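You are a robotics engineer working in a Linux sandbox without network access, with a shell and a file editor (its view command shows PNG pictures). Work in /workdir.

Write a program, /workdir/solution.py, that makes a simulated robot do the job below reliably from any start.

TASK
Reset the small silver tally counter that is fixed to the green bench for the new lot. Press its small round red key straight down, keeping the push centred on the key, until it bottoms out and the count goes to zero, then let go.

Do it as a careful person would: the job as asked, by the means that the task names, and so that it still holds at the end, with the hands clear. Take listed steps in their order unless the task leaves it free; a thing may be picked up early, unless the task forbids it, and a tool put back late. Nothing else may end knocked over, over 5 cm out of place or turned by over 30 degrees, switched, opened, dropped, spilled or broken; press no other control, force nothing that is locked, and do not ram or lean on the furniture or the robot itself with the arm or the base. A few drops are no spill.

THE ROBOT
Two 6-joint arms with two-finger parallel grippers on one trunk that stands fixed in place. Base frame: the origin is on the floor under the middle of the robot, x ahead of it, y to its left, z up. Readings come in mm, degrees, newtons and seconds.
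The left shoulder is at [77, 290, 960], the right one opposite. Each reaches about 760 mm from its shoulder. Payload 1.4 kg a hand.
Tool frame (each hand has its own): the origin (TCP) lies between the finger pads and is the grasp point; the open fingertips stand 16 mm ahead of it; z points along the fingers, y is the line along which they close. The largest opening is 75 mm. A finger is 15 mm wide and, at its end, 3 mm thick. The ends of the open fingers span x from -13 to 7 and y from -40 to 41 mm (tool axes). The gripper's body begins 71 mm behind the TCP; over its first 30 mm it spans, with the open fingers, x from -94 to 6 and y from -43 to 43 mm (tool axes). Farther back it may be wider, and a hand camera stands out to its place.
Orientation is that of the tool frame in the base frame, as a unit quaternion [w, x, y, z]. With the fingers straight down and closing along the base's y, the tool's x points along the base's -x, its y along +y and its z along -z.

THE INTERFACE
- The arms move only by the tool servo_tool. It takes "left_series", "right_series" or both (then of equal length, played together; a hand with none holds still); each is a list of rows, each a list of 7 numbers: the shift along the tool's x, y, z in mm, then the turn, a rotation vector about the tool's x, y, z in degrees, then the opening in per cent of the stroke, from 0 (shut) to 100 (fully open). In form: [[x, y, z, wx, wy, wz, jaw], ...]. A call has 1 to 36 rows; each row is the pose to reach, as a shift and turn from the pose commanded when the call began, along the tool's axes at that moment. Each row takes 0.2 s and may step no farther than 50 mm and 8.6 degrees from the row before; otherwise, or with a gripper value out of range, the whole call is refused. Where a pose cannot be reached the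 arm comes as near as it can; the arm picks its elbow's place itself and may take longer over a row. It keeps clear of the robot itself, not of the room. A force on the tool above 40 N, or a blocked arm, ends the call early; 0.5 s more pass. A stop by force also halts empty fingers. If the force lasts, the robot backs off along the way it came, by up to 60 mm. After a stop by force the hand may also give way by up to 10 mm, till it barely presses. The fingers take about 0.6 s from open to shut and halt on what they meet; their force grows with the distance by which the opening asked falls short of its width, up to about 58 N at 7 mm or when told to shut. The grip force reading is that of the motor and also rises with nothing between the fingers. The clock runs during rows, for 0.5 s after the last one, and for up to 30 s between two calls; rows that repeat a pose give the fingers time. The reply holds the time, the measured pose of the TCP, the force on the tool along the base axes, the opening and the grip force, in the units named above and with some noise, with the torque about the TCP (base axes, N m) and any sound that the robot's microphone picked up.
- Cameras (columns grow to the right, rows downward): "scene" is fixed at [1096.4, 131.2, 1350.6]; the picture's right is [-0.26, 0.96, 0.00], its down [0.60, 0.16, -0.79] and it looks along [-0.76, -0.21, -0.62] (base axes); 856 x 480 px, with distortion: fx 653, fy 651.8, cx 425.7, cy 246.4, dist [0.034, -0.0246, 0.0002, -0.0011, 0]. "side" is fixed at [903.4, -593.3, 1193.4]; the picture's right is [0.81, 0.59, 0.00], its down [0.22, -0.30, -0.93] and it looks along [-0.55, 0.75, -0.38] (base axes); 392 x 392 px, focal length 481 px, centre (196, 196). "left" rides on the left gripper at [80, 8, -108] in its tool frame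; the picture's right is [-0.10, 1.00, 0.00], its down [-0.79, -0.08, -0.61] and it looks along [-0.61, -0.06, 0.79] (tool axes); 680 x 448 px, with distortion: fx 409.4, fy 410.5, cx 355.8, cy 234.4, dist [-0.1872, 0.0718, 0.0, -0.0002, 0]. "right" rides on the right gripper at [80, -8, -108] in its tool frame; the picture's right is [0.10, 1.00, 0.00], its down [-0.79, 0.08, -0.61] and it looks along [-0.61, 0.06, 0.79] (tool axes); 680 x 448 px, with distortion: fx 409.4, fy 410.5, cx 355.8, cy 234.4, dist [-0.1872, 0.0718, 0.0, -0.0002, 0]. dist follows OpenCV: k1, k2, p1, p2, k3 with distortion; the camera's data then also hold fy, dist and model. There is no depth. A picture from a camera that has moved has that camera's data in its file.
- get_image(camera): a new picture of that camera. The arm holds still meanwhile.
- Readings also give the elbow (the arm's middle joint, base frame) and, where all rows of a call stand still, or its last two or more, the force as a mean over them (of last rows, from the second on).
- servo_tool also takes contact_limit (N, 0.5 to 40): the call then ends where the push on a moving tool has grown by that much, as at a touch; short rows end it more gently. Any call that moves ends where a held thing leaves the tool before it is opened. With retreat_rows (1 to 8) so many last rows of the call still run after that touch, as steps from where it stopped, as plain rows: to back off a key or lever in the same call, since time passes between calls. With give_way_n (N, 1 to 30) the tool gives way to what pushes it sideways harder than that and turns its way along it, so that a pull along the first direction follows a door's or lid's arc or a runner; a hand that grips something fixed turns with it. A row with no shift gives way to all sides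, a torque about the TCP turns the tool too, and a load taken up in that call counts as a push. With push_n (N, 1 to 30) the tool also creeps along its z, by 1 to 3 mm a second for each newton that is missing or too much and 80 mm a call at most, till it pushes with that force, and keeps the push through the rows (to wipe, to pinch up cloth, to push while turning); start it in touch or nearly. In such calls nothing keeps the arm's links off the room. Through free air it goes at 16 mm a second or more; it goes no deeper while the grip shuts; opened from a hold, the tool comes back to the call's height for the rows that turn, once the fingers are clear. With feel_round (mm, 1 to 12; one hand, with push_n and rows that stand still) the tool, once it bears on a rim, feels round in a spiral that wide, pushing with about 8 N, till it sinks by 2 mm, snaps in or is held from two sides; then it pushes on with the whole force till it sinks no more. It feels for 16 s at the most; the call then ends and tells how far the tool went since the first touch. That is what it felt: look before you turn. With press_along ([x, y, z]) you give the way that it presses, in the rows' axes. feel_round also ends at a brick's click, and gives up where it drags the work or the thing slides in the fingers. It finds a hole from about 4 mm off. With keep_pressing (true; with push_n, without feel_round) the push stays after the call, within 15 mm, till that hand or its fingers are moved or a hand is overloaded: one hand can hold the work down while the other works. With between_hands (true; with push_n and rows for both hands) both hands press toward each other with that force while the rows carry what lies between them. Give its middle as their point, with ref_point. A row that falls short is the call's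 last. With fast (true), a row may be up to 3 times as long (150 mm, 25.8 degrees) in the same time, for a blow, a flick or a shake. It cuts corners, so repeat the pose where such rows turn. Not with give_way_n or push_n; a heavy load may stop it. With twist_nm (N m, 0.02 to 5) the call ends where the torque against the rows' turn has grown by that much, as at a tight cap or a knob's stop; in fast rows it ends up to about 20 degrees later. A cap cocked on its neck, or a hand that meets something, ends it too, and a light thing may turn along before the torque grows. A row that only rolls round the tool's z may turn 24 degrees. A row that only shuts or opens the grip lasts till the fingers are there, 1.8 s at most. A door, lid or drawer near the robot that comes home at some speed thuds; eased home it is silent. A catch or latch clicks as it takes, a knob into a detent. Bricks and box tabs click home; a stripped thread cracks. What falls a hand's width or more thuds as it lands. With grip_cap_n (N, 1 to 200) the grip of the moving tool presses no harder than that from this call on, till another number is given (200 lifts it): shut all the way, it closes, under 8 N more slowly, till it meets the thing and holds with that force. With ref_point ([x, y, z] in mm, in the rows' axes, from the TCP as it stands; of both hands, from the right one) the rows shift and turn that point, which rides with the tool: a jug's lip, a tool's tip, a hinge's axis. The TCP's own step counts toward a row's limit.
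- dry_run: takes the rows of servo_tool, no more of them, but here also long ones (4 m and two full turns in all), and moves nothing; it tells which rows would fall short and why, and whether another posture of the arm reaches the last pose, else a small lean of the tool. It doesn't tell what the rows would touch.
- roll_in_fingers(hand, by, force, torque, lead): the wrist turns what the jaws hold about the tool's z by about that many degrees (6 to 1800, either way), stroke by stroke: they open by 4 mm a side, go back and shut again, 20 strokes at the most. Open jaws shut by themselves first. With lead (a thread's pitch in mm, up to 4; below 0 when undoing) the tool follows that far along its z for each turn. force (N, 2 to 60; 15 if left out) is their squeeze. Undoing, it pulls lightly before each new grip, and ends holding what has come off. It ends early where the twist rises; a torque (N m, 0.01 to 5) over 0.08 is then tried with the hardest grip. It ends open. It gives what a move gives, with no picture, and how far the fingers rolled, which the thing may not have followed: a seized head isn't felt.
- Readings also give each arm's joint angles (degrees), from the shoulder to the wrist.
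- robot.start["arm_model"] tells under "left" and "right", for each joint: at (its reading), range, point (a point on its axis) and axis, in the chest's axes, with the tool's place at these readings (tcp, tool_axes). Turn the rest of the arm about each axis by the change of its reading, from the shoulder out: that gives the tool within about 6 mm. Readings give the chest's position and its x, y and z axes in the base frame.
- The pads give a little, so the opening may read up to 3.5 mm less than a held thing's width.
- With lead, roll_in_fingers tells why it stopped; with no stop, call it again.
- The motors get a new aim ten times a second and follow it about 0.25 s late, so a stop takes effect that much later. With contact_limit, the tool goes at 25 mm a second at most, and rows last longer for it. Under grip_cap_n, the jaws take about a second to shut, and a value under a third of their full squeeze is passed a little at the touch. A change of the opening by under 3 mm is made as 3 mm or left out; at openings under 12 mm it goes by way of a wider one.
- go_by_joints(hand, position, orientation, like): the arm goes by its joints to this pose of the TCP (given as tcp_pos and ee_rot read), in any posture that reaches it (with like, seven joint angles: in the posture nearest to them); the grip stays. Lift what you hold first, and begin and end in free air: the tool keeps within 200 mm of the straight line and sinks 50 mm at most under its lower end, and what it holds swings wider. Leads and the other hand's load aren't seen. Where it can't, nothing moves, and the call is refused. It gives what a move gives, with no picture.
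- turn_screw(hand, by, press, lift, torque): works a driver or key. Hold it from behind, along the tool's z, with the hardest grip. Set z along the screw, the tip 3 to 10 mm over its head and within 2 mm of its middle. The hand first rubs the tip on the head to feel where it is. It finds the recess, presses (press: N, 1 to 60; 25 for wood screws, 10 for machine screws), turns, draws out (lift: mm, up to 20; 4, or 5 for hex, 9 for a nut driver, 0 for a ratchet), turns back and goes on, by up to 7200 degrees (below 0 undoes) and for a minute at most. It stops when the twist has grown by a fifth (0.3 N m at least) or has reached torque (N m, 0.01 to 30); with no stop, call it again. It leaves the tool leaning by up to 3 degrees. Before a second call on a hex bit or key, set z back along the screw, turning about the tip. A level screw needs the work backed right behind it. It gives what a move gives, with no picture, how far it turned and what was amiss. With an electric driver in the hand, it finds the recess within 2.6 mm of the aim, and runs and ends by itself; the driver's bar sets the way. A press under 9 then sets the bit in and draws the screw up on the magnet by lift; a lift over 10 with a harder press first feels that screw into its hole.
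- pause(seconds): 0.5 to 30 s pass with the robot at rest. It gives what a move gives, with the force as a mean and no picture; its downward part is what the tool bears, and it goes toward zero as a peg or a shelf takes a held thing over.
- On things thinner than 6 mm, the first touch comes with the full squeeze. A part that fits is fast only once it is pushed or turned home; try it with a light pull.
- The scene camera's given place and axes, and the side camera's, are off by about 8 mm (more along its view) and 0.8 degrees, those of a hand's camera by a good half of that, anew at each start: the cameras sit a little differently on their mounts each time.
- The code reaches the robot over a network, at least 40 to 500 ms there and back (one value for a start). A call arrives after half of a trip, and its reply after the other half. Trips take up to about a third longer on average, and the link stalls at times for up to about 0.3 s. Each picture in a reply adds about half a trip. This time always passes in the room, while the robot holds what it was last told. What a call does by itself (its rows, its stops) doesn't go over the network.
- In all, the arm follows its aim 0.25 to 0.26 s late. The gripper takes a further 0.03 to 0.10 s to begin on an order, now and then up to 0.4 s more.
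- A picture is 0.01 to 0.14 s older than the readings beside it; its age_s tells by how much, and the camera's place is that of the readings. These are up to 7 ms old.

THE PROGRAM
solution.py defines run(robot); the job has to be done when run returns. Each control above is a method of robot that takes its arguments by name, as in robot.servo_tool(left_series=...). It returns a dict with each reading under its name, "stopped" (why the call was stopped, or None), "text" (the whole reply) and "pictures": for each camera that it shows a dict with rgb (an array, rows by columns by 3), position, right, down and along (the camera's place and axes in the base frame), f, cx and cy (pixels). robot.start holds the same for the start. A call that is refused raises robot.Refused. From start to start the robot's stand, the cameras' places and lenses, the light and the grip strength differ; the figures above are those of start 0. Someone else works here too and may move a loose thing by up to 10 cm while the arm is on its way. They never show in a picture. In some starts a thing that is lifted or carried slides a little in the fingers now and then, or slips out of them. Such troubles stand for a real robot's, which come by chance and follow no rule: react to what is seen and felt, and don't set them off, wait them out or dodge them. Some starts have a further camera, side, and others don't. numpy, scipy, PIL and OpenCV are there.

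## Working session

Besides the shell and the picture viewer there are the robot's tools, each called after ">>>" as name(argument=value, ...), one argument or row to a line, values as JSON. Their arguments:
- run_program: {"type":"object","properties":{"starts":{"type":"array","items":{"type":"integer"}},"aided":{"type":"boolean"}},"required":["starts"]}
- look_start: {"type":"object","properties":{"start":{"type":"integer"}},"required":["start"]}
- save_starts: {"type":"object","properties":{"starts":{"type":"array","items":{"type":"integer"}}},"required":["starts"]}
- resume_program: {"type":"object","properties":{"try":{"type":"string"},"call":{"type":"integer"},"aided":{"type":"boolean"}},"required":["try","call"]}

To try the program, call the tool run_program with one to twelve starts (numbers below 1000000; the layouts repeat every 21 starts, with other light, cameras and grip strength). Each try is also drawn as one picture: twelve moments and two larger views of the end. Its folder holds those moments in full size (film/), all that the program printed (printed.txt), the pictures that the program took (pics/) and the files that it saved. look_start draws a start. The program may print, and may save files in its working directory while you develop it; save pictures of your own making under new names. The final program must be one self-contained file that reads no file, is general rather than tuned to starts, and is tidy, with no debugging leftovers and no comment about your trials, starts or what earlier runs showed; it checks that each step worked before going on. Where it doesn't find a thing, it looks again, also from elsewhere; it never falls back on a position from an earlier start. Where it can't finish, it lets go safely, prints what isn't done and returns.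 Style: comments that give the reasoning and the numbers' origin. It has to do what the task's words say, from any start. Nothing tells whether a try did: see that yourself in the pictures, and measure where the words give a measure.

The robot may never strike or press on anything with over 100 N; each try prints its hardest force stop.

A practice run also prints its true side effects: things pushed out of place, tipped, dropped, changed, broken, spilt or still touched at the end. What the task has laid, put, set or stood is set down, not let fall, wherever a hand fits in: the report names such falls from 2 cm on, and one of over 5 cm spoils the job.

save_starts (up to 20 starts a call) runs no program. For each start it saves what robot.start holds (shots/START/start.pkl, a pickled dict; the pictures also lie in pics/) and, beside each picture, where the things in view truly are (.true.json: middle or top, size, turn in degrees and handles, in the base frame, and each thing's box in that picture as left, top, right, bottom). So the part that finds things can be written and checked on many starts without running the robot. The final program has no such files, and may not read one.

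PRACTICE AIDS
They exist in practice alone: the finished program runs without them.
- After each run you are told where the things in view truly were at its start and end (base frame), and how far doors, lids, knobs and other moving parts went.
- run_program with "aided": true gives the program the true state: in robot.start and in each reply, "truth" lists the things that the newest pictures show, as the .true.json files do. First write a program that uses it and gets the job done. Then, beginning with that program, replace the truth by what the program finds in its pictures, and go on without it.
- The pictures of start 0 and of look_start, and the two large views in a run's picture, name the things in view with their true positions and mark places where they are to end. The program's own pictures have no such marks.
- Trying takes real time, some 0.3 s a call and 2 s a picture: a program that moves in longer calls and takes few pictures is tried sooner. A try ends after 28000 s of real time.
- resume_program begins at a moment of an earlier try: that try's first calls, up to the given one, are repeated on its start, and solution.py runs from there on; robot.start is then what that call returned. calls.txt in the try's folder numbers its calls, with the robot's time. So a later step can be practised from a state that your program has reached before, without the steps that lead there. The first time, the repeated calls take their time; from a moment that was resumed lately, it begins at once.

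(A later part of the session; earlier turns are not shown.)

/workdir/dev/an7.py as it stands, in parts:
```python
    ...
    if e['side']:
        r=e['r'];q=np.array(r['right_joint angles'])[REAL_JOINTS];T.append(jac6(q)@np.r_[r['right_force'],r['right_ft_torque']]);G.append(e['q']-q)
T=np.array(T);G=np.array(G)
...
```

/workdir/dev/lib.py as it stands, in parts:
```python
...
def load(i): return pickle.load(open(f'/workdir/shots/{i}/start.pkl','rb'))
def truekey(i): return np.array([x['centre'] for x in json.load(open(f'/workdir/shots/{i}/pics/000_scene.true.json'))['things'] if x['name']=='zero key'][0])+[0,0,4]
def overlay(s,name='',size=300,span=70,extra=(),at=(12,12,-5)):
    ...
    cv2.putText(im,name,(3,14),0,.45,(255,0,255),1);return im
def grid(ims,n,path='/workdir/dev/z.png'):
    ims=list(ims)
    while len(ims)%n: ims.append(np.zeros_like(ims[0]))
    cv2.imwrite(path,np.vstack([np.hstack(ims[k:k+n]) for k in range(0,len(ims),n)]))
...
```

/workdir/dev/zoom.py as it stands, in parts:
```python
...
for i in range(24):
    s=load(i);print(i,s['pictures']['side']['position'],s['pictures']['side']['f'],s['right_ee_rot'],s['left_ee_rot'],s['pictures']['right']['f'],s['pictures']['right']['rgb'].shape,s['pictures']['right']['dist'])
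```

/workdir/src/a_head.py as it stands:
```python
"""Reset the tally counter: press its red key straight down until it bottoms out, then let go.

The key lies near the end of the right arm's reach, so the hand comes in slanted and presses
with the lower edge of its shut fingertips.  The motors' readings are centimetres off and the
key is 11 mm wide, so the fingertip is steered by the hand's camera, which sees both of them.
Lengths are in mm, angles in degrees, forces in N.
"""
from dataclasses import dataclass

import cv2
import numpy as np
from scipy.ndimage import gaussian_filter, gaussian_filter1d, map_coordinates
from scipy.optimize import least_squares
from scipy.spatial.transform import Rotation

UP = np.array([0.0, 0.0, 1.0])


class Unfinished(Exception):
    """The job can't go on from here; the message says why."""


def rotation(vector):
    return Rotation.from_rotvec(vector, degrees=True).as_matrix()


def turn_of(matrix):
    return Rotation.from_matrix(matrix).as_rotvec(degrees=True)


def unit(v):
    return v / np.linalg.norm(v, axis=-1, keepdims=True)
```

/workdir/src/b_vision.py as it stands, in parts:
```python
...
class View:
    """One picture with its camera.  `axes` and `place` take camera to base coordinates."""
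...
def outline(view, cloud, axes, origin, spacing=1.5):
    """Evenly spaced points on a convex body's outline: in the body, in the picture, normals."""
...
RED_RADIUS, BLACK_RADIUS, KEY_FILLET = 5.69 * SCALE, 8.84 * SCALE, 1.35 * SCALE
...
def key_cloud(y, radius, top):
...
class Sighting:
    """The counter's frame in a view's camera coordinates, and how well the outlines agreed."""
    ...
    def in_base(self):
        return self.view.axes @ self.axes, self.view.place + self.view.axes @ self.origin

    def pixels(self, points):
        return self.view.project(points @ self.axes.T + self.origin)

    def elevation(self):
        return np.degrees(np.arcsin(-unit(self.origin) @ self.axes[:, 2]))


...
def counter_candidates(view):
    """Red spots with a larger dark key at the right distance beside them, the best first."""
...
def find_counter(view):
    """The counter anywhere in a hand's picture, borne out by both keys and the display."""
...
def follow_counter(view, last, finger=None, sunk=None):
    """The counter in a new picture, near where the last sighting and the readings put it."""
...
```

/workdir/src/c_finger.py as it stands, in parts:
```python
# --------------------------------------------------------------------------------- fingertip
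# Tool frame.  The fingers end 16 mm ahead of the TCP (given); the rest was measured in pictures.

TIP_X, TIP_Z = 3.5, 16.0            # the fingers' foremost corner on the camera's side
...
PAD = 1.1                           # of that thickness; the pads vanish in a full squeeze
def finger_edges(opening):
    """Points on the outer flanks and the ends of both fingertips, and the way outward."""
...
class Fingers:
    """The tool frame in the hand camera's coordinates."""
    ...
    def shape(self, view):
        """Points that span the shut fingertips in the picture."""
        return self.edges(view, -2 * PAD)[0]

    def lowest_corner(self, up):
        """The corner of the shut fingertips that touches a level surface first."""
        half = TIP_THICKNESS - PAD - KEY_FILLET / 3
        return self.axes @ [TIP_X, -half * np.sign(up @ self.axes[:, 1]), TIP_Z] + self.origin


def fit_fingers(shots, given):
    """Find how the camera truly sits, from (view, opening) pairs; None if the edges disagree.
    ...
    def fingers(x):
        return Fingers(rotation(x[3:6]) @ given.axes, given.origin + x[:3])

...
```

```bash
cd /workdir && cat > src/d_arm.py <<'E'
# --------------------------------------------------------------------------------------- arm

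BASE, SHOULDER, ELBOW, PITCH, YAW, ROLL = range(6)
REAL_JOINTS = [0, 1, 3, 4, 5, 6]        # the third of the seven readings is a dummy
TIP = np.array([TIP_X, 0.0, TIP_Z])

# The elbow is straight at 14 degrees.  Under 40, a millimetre of reach swings it so far that
# the hand hops up and down.
LEAST_ELBOW = 40.0
# Rolled by 45 degrees, the hand's camera clears the bench and the gripper's body what stands to
# the right, and the camera sees the two keys side by side.
WORK_ROLL = 45.0
WORK_SLOPE = 48.0                       # of the fingers, where the reach allows so much


class Arm:
    """The right arm, commanded joint by joint through its kinematic model."""

    def __init__(self, robot):
        self.robot = robot
        start = robot.start
        model = start["arm_model"]["right"]
        chest, chest_axes = np.array(start["chest position"]), np.array(start["chest axes"]).T
        self.rest = np.array(model["at"])[REAL_JOINTS]
        self.points = np.array(model["point"])[REAL_JOINTS] @ chest_axes.T + chest
        self.axes = unit(np.array(model["axis"])[REAL_JOINTS] @ chest_axes.T)
        self.tool_axes = Rotation.from_matrix(chest_axes @ np.array(model["tool_axes"]).T).as_matrix()
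        self.tcp = chest_axes @ model["tcp"] + chest
        self.command = self.rest.copy()
        self.jaw = 100.0
        self.read(start)

    def read(self, reply):
        self.reply = reply
        self.angles = np.array(reply["right_joint angles"], float)[REAL_JOINTS]

    def look(self):
        return View(self.robot.get_image(camera="right")["pictures"]["right"])

    def pose(self, angles):
        """The tool's axes and the TCP at these joint angles."""
        axes, tcp = self.tool_axes, self.tcp
        turns = rotation(self.axes * (angles - self.rest)[:, None])
        for turn, point in zip(turns[::-1], self.points[::-1]):
            axes, tcp = turn @ axes, turn @ (tcp - point) + point
        return axes, tcp

    def tip(self, angles):
        axes, tcp = self.pose(angles)
        return tcp + axes @ TIP

    def levers(self):
        """How far the fingertip moves for a degree of each joint, one column a joint."""
        here = self.tip(self.angles)
        return np.transpose([self.tip(self.angles + 0.01 * e) - here for e in np.eye(6)]) / 0.01

    def bearing(self, point):
        x, y, _ = point - self.points[BASE]
        return np.degrees(np.arctan2(y, x))

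    def posture(self, target):
        """Joint angles that put the fingertip there, with the fingers as steep as they may be."""
        def angles(x):
            return np.r_[x, 90.0, WORK_ROLL]

        def misfit(x):
            slope = np.degrees(np.arcsin(-self.pose(angles(x))[0][2, 2]))
            return np.r_[self.tip(angles(x)) - target, 0.05 * (slope - WORK_SLOPE)]

        low = [-np.inf, -np.inf, LEAST_ELBOW, -np.inf]
        solved = least_squares(misfit, [self.bearing(target), 60, 60, 20], bounds=(low, np.inf))
        if np.linalg.norm(solved.fun[:3]) > 3:
            raise Unfinished("the counter is out of the arm's reach")
        return angles(solved.x)

    def move(self, angles, speed=100.0, jaw=None):
        """Go to this joint command in one call, the fingertip at no more than `speed` mm/s."""
        way = angles - self.command
        length = np.linalg.norm(self.tip(angles) - self.tip(self.command))
        count = int(np.clip(np.ceil(max(length / (0.2 * speed), np.abs(way).max() / 5)), 1, 36))
        self.jaw = self.jaw if jaw is None else jaw
        axes, tcp = self.pose(self.command)
        poses = [self.pose(self.command + way * (k + 1) / count) for k in range(count)]
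        rows = [[*map(float, axes.T @ (p - tcp)), *map(float, turn_of(axes.T @ a)), float(self.jaw)]
                for a, p in poses]
        self.read(self.robot.servo_tool(right_series=rows))
        self.command = np.array(angles, float)
        if self.reply["stopped"]:
            DEBUG('STOPPED', self.reply['text'])
            self.command = self.angles.copy()
        return not self.reply["stopped"]


E
cat > dev/exp1.py <<'E'
import pickle
np.set_printoptions(precision=2,suppress=True,linewidth=200)
DEBUG=print
LOG=[]
SLACK=np.array([.2,1.0,.8,.5,.3,.3])
KP=np.array([80,80,80,10,10,10.])
def orient(yaw,pitch,roll):
    y,p=np.radians([yaw,pitch])
    z=np.array([np.cos(y)*np.cos(p),np.sin(y)*np.cos(p),-np.sin(p)])
    Y=np.array([-np.sin(y),np.cos(y),0]); X=np.cross(Y,z)
    return np.c_[X,Y,z]@rotation([0,0,roll])
def quatR(q): return Rotation.from_quat([q[1],q[2],q[3],q[0]]).as_matrix()
class Left:
    def __init__(s,robot):
        s.robot=robot;s.p=np.array(robot.start['left_tcp_pos']);s.R=quatR(robot.start['left_ee_rot'])
    def move(s,p,R):
        rv=turn_of(s.R.T@R);d=s.R.T@(p-s.p);n=int(max(1,np.ceil(np.linalg.norm(d)/30),np.ceil(np.linalg.norm(rv)/6)))
        s.robot.servo_tool(left_series=[[*map(float,d*k/n),*map(float,rv*k/n),100] for k in range(1,n+1)]);s.p,s.R=np.array(p,float),R
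def travel(r):
    t=r.get('truth',[]);t=t['things'] if isinstance(t,dict) else t
    return [round(x['now'],2) for x in t if 'key' in x['name']]
def run(robot):
    try: run2(robot)
    finally: pickle.dump(LOG,open('log.pkl','wb'))
def run2(robot):
    A=Arm(robot)
    def look(tag,cam='right'):
        r=robot.get_image(camera=cam);LOG.append(dict(tag=tag,cam=cam,pic=r['pictures'][cam],r=A.reply,cmd=A.command.copy(),travel=travel(r)));return View(r['pictures'][cam])
    rough=counter_candidates(View(robot.start['pictures']['scene']))[0].in_base()[1]
    A.move(np.array([A.bearing(rough),44,44,62,90,0]),200)
    shots=[]
    for jaw in (100,30,0):
        A.move(A.command,jaw=jaw);A.move(A.command)
        w=A.reply['right_grip_width'];shots.append((look('cal'),w if jaw else -2*PAD));print(w)
    v=shots[0][0];a,p=A.pose(A.angles)
    F=fit_fingers(shots,Fingers(v.axes.T@a,v.axes.T@(p-v.place)))
    s=find_counter(v)
    def offset(s): return s.axes.T@(F.lowest_corner(s.axes[:,2])-s.origin)
    def rep(tag,s): 
        LOG[-1].update(s=(s.axes,s.origin,s.sunk),F=(F.axes,F.origin))
        print(tag,'off',offset(s),'sunk %.2f'%s.sunk,LOG[-1]['travel'],'agr',np.array(s.agreement),'el %.0f'%s.elevation(),'key',s.in_base()[1],'rot',turn_of(s.in_base()[0]),'q',A.angles[1:5],'lead',(A.command-A.angles)[1:5],A.reply['right_force'])
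    rep('look',s)
    t=robot.start['truth'];key=np.array([x['centre'] for x in t if x['name']=='zero key'][0],float)
    L=Left(robot);L.move(np.array([480,170,1000.]),orient(-25,45,45));RL=orient(-25,28,90);L.move(key+[0,0,30]-140*(RL@[-.61,-.06,.79]),RL)
    look('obs0','left')
    for behind,above in ((80,90),(40,52),(5,28)):
        R,k=s.in_base();head=unit((k-A.points[BASE])*[1,1,0]);h=R.T@head;h=unit(h*[1,1,0])
        A.move(A.posture(A.tip(A.angles)+R@(above*UP-behind*h-offset(s))))
        v=look('coarse');s2=find_counter(v) if above>80 else follow_counter(v,s,F.shape(v));s=s2;rep('coarse',s)
    FINE=[SHOULDER,PITCH,YAW]
    for it in range(40):
        o=offset(s);J=s.in_base()[0].T@A.levers()
        land=o-J[:,SHOULDER]*o[2]/J[2,SHOULDER];err=np.hypot(*land[:2])
        if o[2]<1.0 and np.hypot(*o[:2])<1.2: break
        z=max(np.clip(4*(err-1.2),-1,18),o[2]-max(4,.4*o[2]))
        want=J[:,SHOULDER]*z/J[2,SHOULDER]
        step=np.zeros(6);step[FINE]=np.linalg.solve(J[:,FINE],want-o)
        sg=np.sign(step)*(abs(step)>.12)
        lead=A.command-A.angles
        lead=np.where(sg!=0,sg*np.maximum(sg*lead,.6*SLACK),lead)+step*.8
        print('   err %.1f z %.1f'%(err,z),'step',step[FINE])
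        A.move(A.angles+lead,40)
        v=look('fine');s=follow_counter(v,s,F.shape(v),0. if o[2]<12 else None);rep('fine',s)
        if o[2]<12: look('obs','left')
    for it in range(12):
        o=offset(s);J=s.in_base()[0].T@A.levers()
        push=np.degrees(-J[2]*180/np.pi/1000/KP)
        A.move(A.command+push*1.0,100)
        v=look('press');s=follow_counter(v,s,F.shape(v),s.sunk);rep('press',s);look('obs','left')
        if np.hypot(*offset(s)[:2])>4: break
        if s.sunk>4.5:
            n=locals().get('n',0)+1
            if n>2: break
    R,k=s.in_base()
    A.move(A.posture(A.tip(A.angles)+R@[0,0,30]),60);look('up');look('obs','left')
    A.move(A.posture(A.tip(A.angles)+R@(60*UP-80*h)));look('end')
E
cat > dev/mk.sh <<'E'
cd /workdir; cat src/a_head.py src/b_vision.py src/c_finger.py src/d_arm.py dev/exp1.py > solution.py; python3 -m py_compile solution.py
E
sh dev/mk.sh
```

```text
(no output)
```

>>> run_program(
  starts=[2],
  aided=true,
)

```text
start 2: the program ran to its end; ended at 50 s after 78 calls; force stops 0; side effects: none; picture: runs/010_start2/film.png
truly, at the start (base frame, mm): zero key middle [687.0, -34.0, 824.0], slid to -0.0 (shut 0.0, open 5.0); count key middle [687.0, -9.0, 824.0], slid to -0.0 (shut 0.0, open 5.0); top drawer middle [576.0, 225.0, 650.0], slid to 0.0 (shut 0.0, open 380.0)
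truly, at the end (base frame, mm): zero key middle [687.0, -34.0, 824.0], slid to -0.0 (shut 0.0, open 5.0); count key middle [687.0, -9.0, 824.0], slid to -0.0 (shut 0.0, open 5.0); blue wiping cloth middle [765.0, 180.0, 783.0], its own corners [[701.0, 237.0, 781.0], [700.0, 231.0, 783.0], [703.0, 231.0, 784.0], [706.0, 236.0, 786.0]], 27% lying open; sponge middle [870.0, 50.0, 796.0]; hand brush middle [720.0, -310.0, 919.0], turned -87.0 degrees; kitchen scale tare button middle [908.0, 155.0, 799.0], slid to -0.0 (shut 0.0, open 2.0); kitchen scale middle [1020.0, 230.0, 789.0], turned -90.0 degrees; small spray bottle middle [1070.0, 15.0, 892.0], turned 170.0 degrees; dustpan middle [940.0, -320.0, 912.0], turned -90.0 degrees
truly, parts that move: zero key slides from 0 (shut) to 5 (open) mm: -0 at the start, -0 to 5 on the way, -0 at the end; count key slides from 0 (shut) to 5 (open) mm: -0 at the start, -0 to -0 on the way, -0 at the end; top drawer slides from 0 (shut) to 380 (open) mm: 0 at the start, 0 to 0 on the way, 0 at the end; middle drawer slides from 0 (shut) to 380 (open) mm: 0 at the start, 0 to 0 on the way, 0 at the end; kitchen scale tare button slides from 0 (shut) to 2 (open) mm: -0 at the start, -0 to -0 on the way, -0 at the end; small spray bottle trigger turns from 0 (shut) to 20 (open) degrees: -0 at the start, -0 to -0 on the way, -0 at the end
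73 -11.49 856.94] rot [ 3.92 -6.65 -0.44] q [67.7 40.4 19.4 88.5] lead [ 1.36 -0.4   0.64  0.05] [-5.5, -3.0, 2.3]
   err 0.7 z -1.0 step [ 0.19  0.23 -0.03]
fine off [1.42 0.5  1.71] sunk 0.03 [-0.0, -0.0] agr [1.   0.93 1.  ] el 20 key [689.78 -11.71 856.98] rot [ 3.98 -6.64 -0.3 ] q [68.  39.8 19.8 88.5] lead [1.21 0.2  0.43 0.02] [-8.1, -4.1, 0.7]
   err 1.0 z -0.8 step [ 0.13  0.36 -0.03]
fine off [1.51 0.53 1.27] sunk 0.42 [0.4, -0.0] agr [1.   0.94 1.  ] el 20 key [689.54 -10.62 856.99] rot [ 3.99 -6.68 -0.25] q [68.5 38.8 20.5 88.5] lead [0.81 1.2  0.01 0.  ] [-11.0, -5.4, 1.1]
   err 1.2 z 0.1 step [-0.    0.43 -0.03]
fine off [ 1.26  0.51 -1.95] sunk 3.51 [3.4, -0.0] agr [0.98 0.94 1.  ] el 19 key [689.53 -11.39 857.17] rot [ 3.84 -6.7  -0.27] q [68.4 39.6 19.6 88.5] lead [ 0.91  0.4   1.55 -0.02] [8.5, 3.4, 2.7]
   err 1.9 z 2.9 step [-0.59  0.7   0.02]
fine off [0.24 0.11 1.83] sunk 0.09 [-0.0, -0.0] agr [1.   0.93 1.  ] el 20 key [690.37 -11.54 858.7 ] rot [ 3.88 -6.77 -0.41] q [68.2 38.7 21.1 88.4] lead [-0.87  1.3   0.61  0.1 ] [6.0, 2.4, -0.5]
   err 0.3 z -1.0 step [ 0.27 -0.09 -0.01]
fine off [-0.24 -0.05  0.92] sunk 0.89 [0.8, -0.0] agr [0.99 0.93 1.  ] el 20 key [689.94 -10.8  857.25] rot [ 3.86 -6.68 -0.41] q [68.3 39.  20.9 88.5] lead [ 0.71  1.    0.73 -0.01] [4.5, 1.1, 2.6]
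press off [-0.35 -0.03 -2.2 ] sunk 3.81 [3.7, -0.0] agr [1.   0.94 1.  ] el 19 key [689.55 -11.78 856.86] rot [ 3.86 -6.63 -0.3 ] q [68.3 39.7 20.2 88.5] lead [1.19 0.59 2.31 0.13] [6.4, 2.6, 3.8]
press off [-0.24 -0.01 -2.85] sunk 4.42 [4.3, -0.0] agr [1.  0.9 1. ] el 19 key [689.05 -11.15 856.09] rot [ 3.82 -6.57 -0.33] q [68.3 39.9 20.  88.5] lead [1.66 0.67 3.39 0.26] [6.6, 1.3, 3.9]
press off [-0.33 -0.03 -2.49] sunk 4.13 [4.0, -0.0] agr [1.   0.92 1.  ] el 19 key [689.26 -11.54 855.7 ] rot [ 3.76 -6.54 -0.41] q [68.4 39.8 20.1 88.5] lead [2.03 1.06 4.18 0.4 ] [5.9, 1.9, 4.4]
press off [-0.26 -0.03 -3.55] sunk 5.08 [5.0, -0.0] agr [1.   0.87 1.  ] el 18 key [688.86 -11.04 854.97] rot [ 3.74 -6.48 -0.33] q [68.9 39.1 20.6 88.6] lead [2.   2.05 4.56 0.43] [-8.1, -3.3, 5.5]
press off [-0.47 -0.06 -3.59] sunk 5.06 [5.0, -0.0] agr [1.   0.86 1.  ] el 18 key [689.36 -11.66 854.34] rot [ 3.74 -6.4  -0.31] q [68.9 39.2 20.5 88.6] lead [2.47 2.24 5.54 0.57] [7.1, 2.5, 7.9]
press off [-0.27 -0.   -3.68] sunk 5.05 [5.0, -0.0] agr [0.98 0.87 1.  ] el 18 key [688.57 -11.58 853.67] rot [ 3.71 -6.32 -0.25] q [68.6 39.7 20.2 88.7] lead [3.24 2.02 6.72 0.6 ] [9.4, 3.8, 8.5]
```

```bash
cd /workdir && head -24 runs/010_start2/printed.txt; cat > dev/view.py <<'E'
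import sys;sys.path.insert(0,'/workdir/dev')
from lib import *
L=pickle.load(open(f'runs/{sys.argv[1]}/log.pkl','rb'))
ims=[]
for i in map(int,sys.argv[2:]):
    e=L[i];im=e['pic']['rgb'][:,:,::-1].copy();cv2.putText(im,f"{i} {e['tag']} {e['travel']}",(5,20),0,.6,(0,255,255),2);ims.append(im)
print([(i,e['tag']) for i,e in enumerate(L)]);grid(ims,2)
E
python3 dev/view.py 010_start2 4 -1 -5 -4 -3 -2
```

```text
75.0
22.1
0.0
fingers [ 5.1  -0.67 -9.05 -0.26 -0.32  0.3   0.17  0.15] 0.9313725490196079
look off [-152.2   -67.2   141.21] sunk 0.00 [-0.0, -0.0] agr [0.97 1.   0.98] el 39 key [703.79 -13.66 857.25] rot [ 3.54 -6.1  -1.26] q [43.4 44.7 61.9 89.9] lead [ 0.6 -0.7  0.1  0.1] [-1.7, -0.5, -1.1]
coarse off [-66.19 -29.31  93.04] sunk -0.00 [-0.0, -0.0] agr [1. 1. 1.] el 39 key [698.56 -13.79 858.05] rot [ 3.53 -6.19 -1.09] q [49.6 49.5 38.4 89.9] lead [ 1.13 -0.95  0.31  0.1 ] [-5.2, -2.8, 0.3]
coarse off [-36.7  -18.76  54.85] sunk 0.00 [-0.0, -0.0] agr [1. 1. 1.] el 35 key [697.11 -11.35 858.85] rot [ 3.73 -6.47 -0.68] q [59.2 40.7 35.1 89.9] lead [ 0.85 -0.7  -0.15  0.1 ] [-13.1, -4.8, -1.7]
coarse off [ 1.21 -5.4  37.15] sunk 0.00 [-0.0, -0.0] agr [0.96 1.   1.  ] el 31 key [691.97  -9.47 857.83] rot [ 4.   -6.51 -0.3 ] q [63.4 41.1 22.1 90. ] lead [ 1.51 -1.1   0.15  0.  ] [0.0, 0.0, 1.9]
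   err 11.4 z 22.3 step [ 2.23 -3.6  -2.01]
fine off [ 4.7   2.31 21.36] sunk 0.00 [-0.0, -0.0] agr [1.   0.94 0.97] el 26 key [690.37 -11.02 857.9 ] rot [ 4.19 -6.59 -0.21] q [65.6 41.1 18.9 88.2] lead [ 1.09 -1.1   0.02  0.02] [2.5, 1.6, -0.1]
   err 0.3 z 12.8 step [ 0.76 -0.1  -0.04]
fine off [ 5.99  2.76 21.01] sunk -0.01 [-0.0, -0.0] agr [1.   0.94 0.98] el 26 key [690.24 -10.6  857.43] rot [ 4.14 -6.6  -0.23] q [66.  40.6 18.8 88.3] lead [ 1.3  -0.6   0.04 -0.12] [0.0, 0.1, 1.4]
   err 1.2 z 12.6 step [ 0.62  0.42 -0.04]
fine off [ 3.24  1.82 10.7 ] sunk -0.01 [-0.0, -0.0] agr [0.98 0.91 1.  ] el 23 key [689.79 -10.69 857.49] rot [ 4.14 -6.6  -0.2 ] q [67.  40.3 19.4 88.3] lead [ 0.8  -0.3   0.04 -0.15] [-10.4, -4.0, 0.2]
   err 0.8 z 6.4 step [0.3  0.28 0.08]
fine off [1.65 1.28 7.8 ] sunk -0.01 [-0.0, -0.0] agr [1.   0.89 1.  ] el 22 key [690.47 -11.2  857.81] rot [ 4.1  -6.68 -0.23] q [67.5 39.4 20.3 88.2] lead [ 0.54  0.6  -0.37  0.01] [-2.3, -0.4, 0.3]
   err 0.4 z 3.8 step [ 0.35 -0.04  0.13]
fine off [1.28 1.15 6.11] sunk -0.02 [-0.0, -0.0] agr [1.   0.92 1.  ] el 22 key [690.38 -11.73 857.45] rot [ 4.14 -6.69 -0.31] q [67.5 39.7 20.1 88.3] lead [ 0.88  0.3  -0.2   0.18] [5.6, 1.1, 1.2]
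   err 0.5 z 2.1 step [ 0.34 -0.01  0.14]
fine off [0.75 0.24 2.28] sunk 0.00 [-0.0, -0.0] agr [1.   0.94 1.  ] el 20 key [689.99 -12.08 857.39] rot [ 3.93 -6.64 -0.44] q [67.6 40.3 19.7 88.5] lead [ 1.06 -0.3   0.19  0.1 ] [-11.5, -3.8, 0.6]
   err 0.2 z -1.0 step [ 0.28  0.04 -0.03]
fine off [0.96 0.31 1.93] sunk 0.07 [-0.0, -0.0] agr [1.   0.93 1.  ] el 20 key [689.98 -12.16 857.3 ] rot [ 3.99 -6.65 -0.35] q [67.6 40.4 19.6 88.5] lead [ 1.28 -0.4   0.32  0.07] [-0.5, 0.0, 0.8]
   err 0.5 z -1.0 step [ 0.22  0.15 -0.03]
fine off [1.1  0.38 1.77] sunk 0.05 [-0.0, -0.0] agr [1.   0.95 1.  ] el 20 key [689.73 -11.49 856.94] rot [ 3.92 -6.65 -0.44] q [67.7 40.4 19.4 88.5] lead [ 1.36 -0.4   0.64  0.05] [-5.5, -3.0, 2.3]
[(0, 'cal'), (1, 'cal'), (2, 'cal'), (3, 'obs0'), (4, 'coarse'), (5, 'coarse'), (6, 'coarse'), (7, 'fine'), (8, 'fine'), (9, 'fine'), (10, 'fine'), (11, 'obs'), (12, 'fine'), (13, 'obs'), (14, 'fine'), (15, 'obs'), (16, 'fine'), (17, 'obs'), (18, 'fine'), (19, 'obs'), (20, 'fine'), (21, 'obs'), (22, 'fine'), (23, 'obs'), (24, 'fine'), (25, 'obs'), (26, 'fine'), (27, 'obs'), (28, 'fine'), (29, 'obs'), (30, 'press'), (31, 'obs'), (32, 'press'), (33, 'obs'), (34, 'press'), (35, 'obs'), (36, 'press'), (37, 'obs'), (38, 'press'), (39, 'obs'), (40, 'press'), (41, 'obs'), (42, 'up'), (43, 'obs'), (44, 'end')]
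```

View /workdir/dev/z.png

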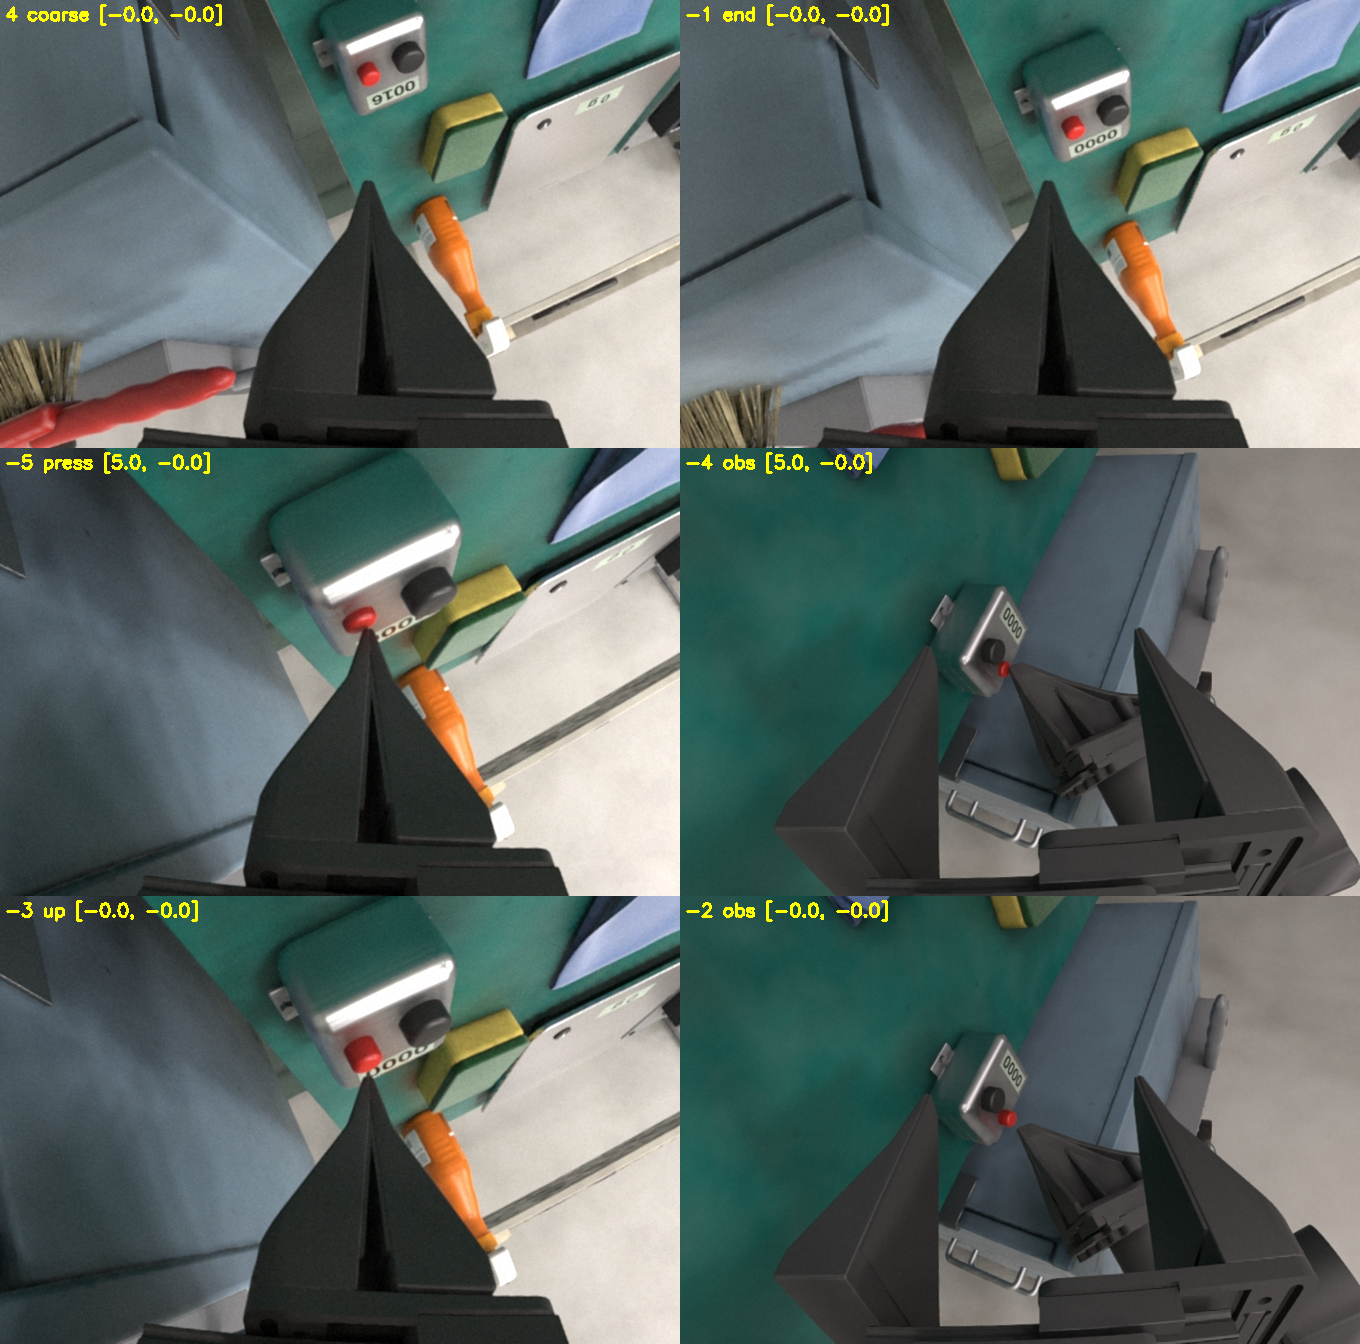

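```bash
cd /workdir && cat > dev/obs.py <<'E'
import sys;sys.path.insert(0,'/workdir/dev')
from lib import *
L=pickle.load(open(f'runs/{sys.argv[1]}/log.pkl','rb'))
s0=find_counter(View([e for e in L if e['tag']=='obs0'][0]['pic']));print(s0.origin,s0.agreement,'cam in counter',-s0.axes.T@s0.origin)
def crop(s,pts,at,span=26,size=420,name=''):
    v=s.view;c=s.pixels(np.array(at,float));k=size/(span*v.focal[0]/s.origin[2]);h=size/2
    im=cv2.warpAffine((255*(v.rgb[:,:,::-1]/255)**.7).astype(np.uint8),np.array([[k,0,h-k*c[0]],[0,k,h-k*c[1]]]),(size,size),flags=cv2.INTER_CUBIC)
    for p in outline(v,key_cloud(0,RED_RADIUS,-s.sunk),s.axes,s.origin)[1]: cv2.circle(im,tuple(np.round((p-c)*k+h).astype(int)),1,(0,255,255),-1)
    for P,col in pts:
        for p in s.pixels(np.atleast_2d(P)): cv2.circle(im,tuple(np.round((p-c)*k+h).astype(int)),2,col,-1)
    cv2.putText(im,name,(3,14),0,.45,(255,0,255),1);return im
A=[];B=[]
for i in map(int,sys.argv[2:]):
    e=L[i];sr=Sighting(View(e['pic']),*e['s']);F=Fingers(*e['F']);v=View(L[i+1]['pic'])
    sl=Sighting(v,s0.axes,s0.origin,sr.sunk)
    toC=lambda P:(P@F.axes.T+F.origin-sr.origin)@sr.axes
    E=toC(finger_edges(-2*PAD)[0]);tip=(F.lowest_corner(sr.axes[:,2])-sr.origin)@sr.axes
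    back=toC(np.array([[x,0,16.] for x in (0,-3,-6)]))
    pts=[(E,(255,255,0)),(back,(255,0,0)),(tip,(0,255,0)),(np.array([0,0,-sr.sunk]),(255,255,255))]
    A.append(crop(sr,pts,[0,0,0],name=f"{i} {tip.round(1)} {e['travel']}"));B.append(crop(sl,pts,[0,0,0]))
grid(A+B,len(A))
E
python3 dev/obs.py 010_start2 12 18 40
```

```text
[-17.23  -8.27 299.33] (1.0, 0.9583333333333334, 1.0) cam in counter [-103.12  232.85  158.47]
```

View /workdir/dev/z.png

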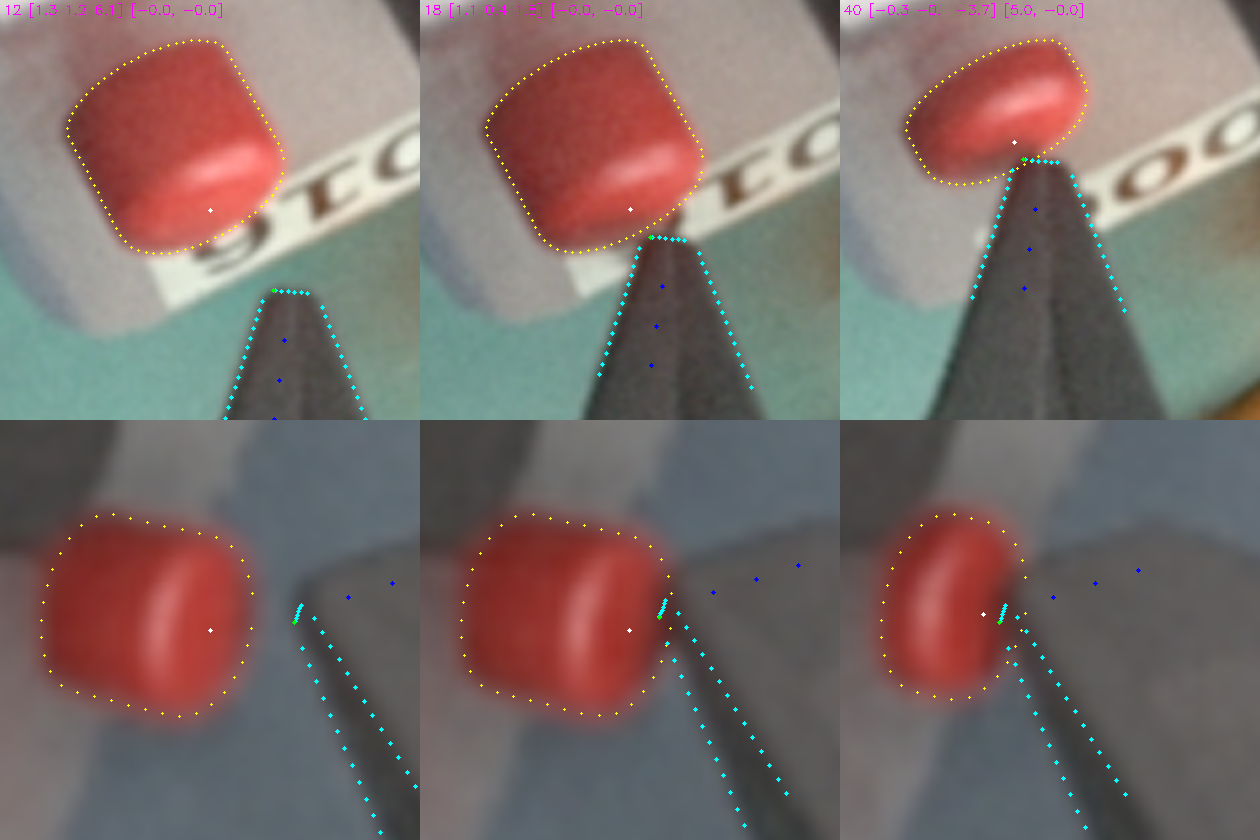

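```bash
cd /workdir && cat > dev/stiff.py <<'E'
import sys;sys.path.insert(0,'/workdir/dev')
from lib import *
exec(open('/workdir/src/d_arm.py').read())
class R: start=load(int(sys.argv[1].split('start')[1]))
A=Arm(R)
def jac6(q):
    a,p=A.pose(q);J=[]
    for k in range(6):
        d=np.zeros(6);d[k]=.01;a2,p2=A.pose(q+d);J.append(np.r_[(p2-p)/1000,np.radians(turn_of(a2@a.T))]/np.radians(.01))
    return np.array(J)
for e in pickle.load(open(f'runs/{sys.argv[1]}/log.pkl','rb')):
    if e['tag'] in('press','fine'):
        r=e['r'];q=np.array(r['right_joint angles'])[REAL_JOINTS];T=-jac6(q)@np.r_[r['right_force'],r['right_ft_torque']];print(e['tag'],e['travel'],'tau',T,'lead',e['cmd']-q,r['right_force'],r['right_ft_torque'])
E
python3 dev/stiff.py 010_start2
```

```text
fine [-0.0, -0.0] tau [-0.34  0.04  0.38  0.37 -0.01  0.01] lead [ 0.08  1.09 -1.1   0.02  0.02  0.2 ] [2.5, 1.6, -0.1] [-0.1, 0.06, 0.03]
fine [-0.0, -0.0] tau [-0.03  0.89  0.56  0.21 -0.   -0.03] lead [ 0.08  1.3  -0.6   0.04 -0.12  0.2 ] [0.0, 0.1, 1.4] [-0.05, 0.03, -0.03]
fine [-0.0, -0.0] tau [-0.41 -0.67 -1.87 -1.75  0.35  0.21] lead [ 0.08  0.8  -0.3   0.04 -0.15  0.2 ] [-10.4, -4.0, 0.2] [0.04, -0.08, 0.03]
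fine [-0.0, -0.0] tau [-0.38  0.04 -0.27 -0.31  0.11  0.05] lead [ 0.08  0.54  0.6  -0.37  0.01  0.2 ] [-2.3, -0.4, 0.3] [-0.03, -0.04, -0.01]
fine [-0.0, -0.0] tau [ 0.84  1.18  1.45  1.07 -0.25 -0.11] lead [ 0.08  0.88  0.3  -0.2   0.18  0.2 ] [5.6, 1.1, 1.2] [0.0, 0.1, 0.03]
fine [-0.0, -0.0] tau [-0.67 -0.56 -1.92 -1.85  0.38  0.09] lead [ 0.28  1.06 -0.3   0.19  0.1   0.1 ] [-11.5, -3.8, 0.6] [0.08, -0.09, -0.11]
fine [-0.0, -0.0] tau [-0.14  0.51  0.27  0.07  0.07 -0.03] lead [ 0.18  1.28 -0.4   0.32  0.07  0.1 ] [-0.5, 0.0, 0.8] [0.02, -0.01, 0.0]
fine [-0.0, -0.0] tau [ 0.34  0.91 -0.27 -0.73  0.1   0.09] lead [ 0.08  1.36 -0.4   0.64  0.05  0.1 ] [-5.5, -3.0, 2.3] [-0.02, 0.06, 0.02]
fine [-0.0, -0.0] tau [ 0.35 -0.37 -1.43 -1.45  0.08  0.19] lead [0.08 1.21 0.2  0.43 0.02 0.1 ] [-8.1, -4.1, 0.7] [-0.04, 0.01, -0.02]
fine [0.4, -0.0] tau [ 0.28 -0.36 -1.81 -1.9   0.19  0.29] lead [-0.02  0.81  1.2   0.01  0.    0.1 ] [-11.0, -5.4, 1.1] [-0.04, -0.02, 0.04]
fine [3.4, -0.0] tau [ 0.24  2.53  2.76  1.91 -0.22 -0.22] lead [ 0.08  0.91  0.4   1.55 -0.02  0.1 ] [8.5, 3.4, 2.7] [-0.08, 0.09, -0.02]
fine [-0.0, -0.0] tau [ 0.22  0.34  1.1   1.14 -0.24 -0.13] lead [ 0.08 -0.87  1.3   0.61  0.1   0.1 ] [6.0, 2.4, -0.5] [0.02, -0.11, -0.06]
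fine [0.8, -0.0] tau [ 0.56  2.06  1.87  1.14 -0.21 -0.08] lead [-0.02  0.71  1.    0.73 -0.01  0.1 ] [4.5, 1.1, 2.6] [-0.09, 0.06, 0.0]
press [3.7, -0.0] tau [ 0.16  3.1   2.85  1.76 -0.13 -0.2 ] lead [ 0.09  1.19  0.59  2.31  0.13 -0.13] [6.4, 2.6, 3.8] [-0.07, 0.05, -0.02]
press [4.3, -0.0] tau [ 0.97  3.1   2.79  1.68 -0.23 -0.19] lead [ 0.09  1.66  0.67  3.39  0.26 -0.27] [6.6, 1.3, 3.9] [-0.01, 0.13, 0.05]
press [4.0, -0.0] tau [ 0.46  3.4   2.93  1.7  -0.13 -0.23] lead [ 0.1   2.03  1.06  4.18  0.4  -0.4 ] [5.9, 1.9, 4.4] [-0.03, 0.11, -0.01]
press [5.0, -0.0] tau [-0.2   2.77  0.58 -0.64  0.38 -0.  ] lead [ 0.01  2.    2.05  4.56  0.43 -0.43] [-8.1, -3.3, 5.5] [0.04, 0.06, 0.02]
press [5.0, -0.0] tau [ 0.36  5.89  4.66  2.52 -0.07 -0.26] lead [ 0.11  2.47  2.24  5.54  0.57 -0.67] [7.1, 2.5, 7.9] [-0.09, 0.08, 0.04]
press [5.0, -0.0] tau [ 0.16  6.51  5.4   3.06  0.01 -0.39] lead [ 0.02  3.24  2.02  6.72  0.6  -0.8 ] [9.4, 3.8, 8.5] [-0.02, 0.13, 0.07]
```

```bash
cd /workdir && python3 - <<'E'
s=open('src/d_arm.py').read()
s=s.replace('''WORK_SLOPE = 48.0                       # of the fingers, where the reach allows so much
''','''WORK_SLOPE = 48.0                       # of the fingers, where the reach allows so much

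# Measured on this type of arm: how far a command must lead before friction lets the joint move,
# and each motor's stiffness in N m per radian.
SLACK = np.array([0.3, 1.1, 0.9, 0.55, 0.35, 0.35])
STIFFNESS = np.array([80.0, 80.0, 80.0, 10.0, 10.0, 10.0])
''')
s=s.rstrip('\n')+'''

    def step(self, change, speed=100.0):
        """Turn the joints by so much from where they are, taking up most of their slack."""
        way = np.sign(change) * (np.abs(change) > 0.12)
        lead = self.command - self.angles
        lead = np.where(way != 0, way * np.maximum(way * lead, 0.6 * SLACK), lead)
        return self.move(self.angles + lead + change, speed)


'''
open('src/d_arm.py','w').write(s)
E
cat > src/e_job.py <<'E'
# ------------------------------------------------------------------------------------- guide

class Guide:
    """Steers the shut fingertip in the counter's frame, with a new picture after each move."""

    def __init__(self, arm, fingers, sighting):
        self.arm, self.fingers, self.sighting = arm, fingers, sighting

    def offset(self):
        """Where the fingertip is, from the middle of the key's top at rest."""
        axes, origin = self.sighting.axes, self.sighting.origin
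        return axes.T @ (self.fingers.lowest_corner(axes[:, 2]) - origin)

    def levers(self):
        return self.sighting.in_base()[0].T @ self.arm.levers()

    def observe(self):
        view = self.arm.look()
        sighting = follow_counter(view, self.sighting, self.fingers.shape(view), self.sighting.sunk)
        if sighting is None:
            raise Unfinished("the counter was lost from view")
        self.sighting = sighting
        DEBUG(self)

    def hover(self, behind, above):
        arm = self.arm
        axes, key = self.sighting.in_base()
        ahead = unit(axes.T @ (key - arm.points[BASE]) * [1, 1, 0])
        target = arm.tip(arm.angles) + axes @ (above * UP - behind * ahead - self.offset())
        arm.step(arm.posture(target) - arm.angles)
        self.observe()

    def nudge(self, shift):
        joints = [SHOULDER, PITCH, YAW]
        change = np.zeros(6)
        change[joints] = np.linalg.solve(self.levers()[:, joints], shift)
        self.arm.step(change, 40)
        self.observe()

    def land(self, aim=np.zeros(3)):
        for _ in range(40):
            offset = self.offset() - aim
            sink = self.levers()[:, SHOULDER] / self.levers()[2, SHOULDER]
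            miss = np.linalg.norm(offset - sink * (offset[2] - 1))
            if self.sighting.sunk > 0.3:
                return
            height = max(np.clip(5 * (miss - 1.0), -1, 18), offset[2] - max(4, 0.4 * offset[2]))
            self.nudge(0.8 * (sink * (height - 1) + UP - offset))


E
cat > dev/devlib.py <<'E'
import pickle
np.set_printoptions(precision=2,suppress=True,linewidth=200)
LOG=[];TAG=['']
def orient(yaw,pitch,roll):
    y,p=np.radians([yaw,pitch])
    z=np.array([np.cos(y)*np.cos(p),np.sin(y)*np.cos(p),-np.sin(p)])
    Y=np.array([-np.sin(y),np.cos(y),0]); X=np.cross(Y,z)
    return np.c_[X,Y,z]@rotation([0,0,roll])
def quatR(q): return Rotation.from_quat([q[1],q[2],q[3],q[0]]).as_matrix()
class Left:
    def __init__(s,robot):
        s.robot=robot;s.p=np.array(robot.start['left_tcp_pos']);s.R=quatR(robot.start['left_ee_rot'])
    def move(s,p,R):
        rv=turn_of(s.R.T@R);d=s.R.T@(p-s.p);n=int(max(1,np.ceil(np.linalg.norm(d)/30),np.ceil(np.linalg.norm(rv)/6)))
        s.robot.servo_tool(left_series=[[*map(float,d*k/n),*map(float,rv*k/n),100] for k in range(1,n+1)]);s.p,s.R=np.array(p,float),R
def travel(r):
    t=r.get('truth',[]);t=t['things'] if isinstance(t,dict) else t
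    return [round(x['now'],2) for x in t if 'key' in x['name']]
def dev_look(A,cam='right',tag=None):
    r=A.robot.get_image(camera=cam);LOG.append(dict(tag=tag or sys._getframe(2).f_code.co_name,cam=cam,pic=r['pictures'][cam],r=A.reply,cmd=A.command.copy(),travel=travel(r)));return View(r['pictures'][cam])
import sys
Arm.look=dev_look
def DEBUG(*a):
    if not isinstance(a[0],Guide): return print(*a)
    g=a[0];s=g.sighting;A=g.arm;F=g.fingers
    LOG[-1].update(s=(s.axes,s.origin,s.sunk),F=(F.axes,F.origin),off=g.offset())
    print(len(LOG)-1,LOG[-1]['tag'][:5],'off',g.offset(),'sunk %.2f'%s.sunk,LOG[-1]['travel'],'agr',np.array(s.agreement),'el %.0f'%s.elevation(),'rot',turn_of(s.in_base()[0]).round(1),'q',A.angles[1:5],'lead',(A.command-A.angles)[1:5],'Fz',A.reply['right_force'][2])
E
cat > dev/exp1.py <<'E'
def run(robot):
    try: run2(robot)
    finally: pickle.dump(LOG,open('log.pkl','wb'))
def run2(robot):
    A=Arm(robot)
    rough=counter_candidates(View(robot.start['pictures']['scene']))[0].in_base()[1]
    A.move(np.array([A.bearing(rough),44,44,62,90,0]),200)
    shots=[]
    for jaw in (100,30,0):
        A.move(A.command,jaw=jaw);A.move(A.command)
        w=A.reply['right_grip_width'];shots.append((A.look(),w if jaw else -2*PAD))
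    v=shots[0][0];a,p=A.pose(A.angles)
    F=fit_fingers(shots,Fingers(v.axes.T@a,v.axes.T@(p-v.place)))
    G=Guide(A,F,find_counter(v))
    for b,h in ((80,90),(40,52),(5,28)): G.hover(b,h)
    for dx,dy in [(0,0),(2,0),(4,0),(5.5,0),(7,0),(-3,0),(-5,0),(-6.5,0),(-8,0),(-10,0),(-1.5,-3),(-1.5,-5),(-1.5,-6.5),(-1.5,3),(-1.5,5),(-1.5,6.5)]:
        aim=np.array([dx,dy,0.])
        for it in range(14):
            o=G.offset()-aim;sink=G.levers()[:,SHOULDER]/G.levers()[2,SHOULDER]
            miss=np.linalg.norm(o-sink*o[2])
            if G.sighting.sunk>.4 or o[2]<-5: break
            z=max(np.clip(5*(miss-1.4),-6,12),o[2]-5)
            G.nudge(.9*(sink*z-o))
        print('RESULT',aim[:2],G.offset(),G.sighting.sunk,'top at %.2f'%(G.offset()[2]+G.sighting.sunk))
        G.nudge(np.array([0,0,16.])-G.offset()*[0,0,1])
    G.hover(60,70)
E
cat > dev/mk.sh <<'E'
cd /workdir; cat src/a_head.py src/b_vision.py src/c_finger.py src/d_arm.py src/e_job.py dev/devlib.py ${1:-dev/exp1.py} > solution.py; python3 -m py_compile solution.py
E
sh dev/mk.sh
```

```text
(no output)
```

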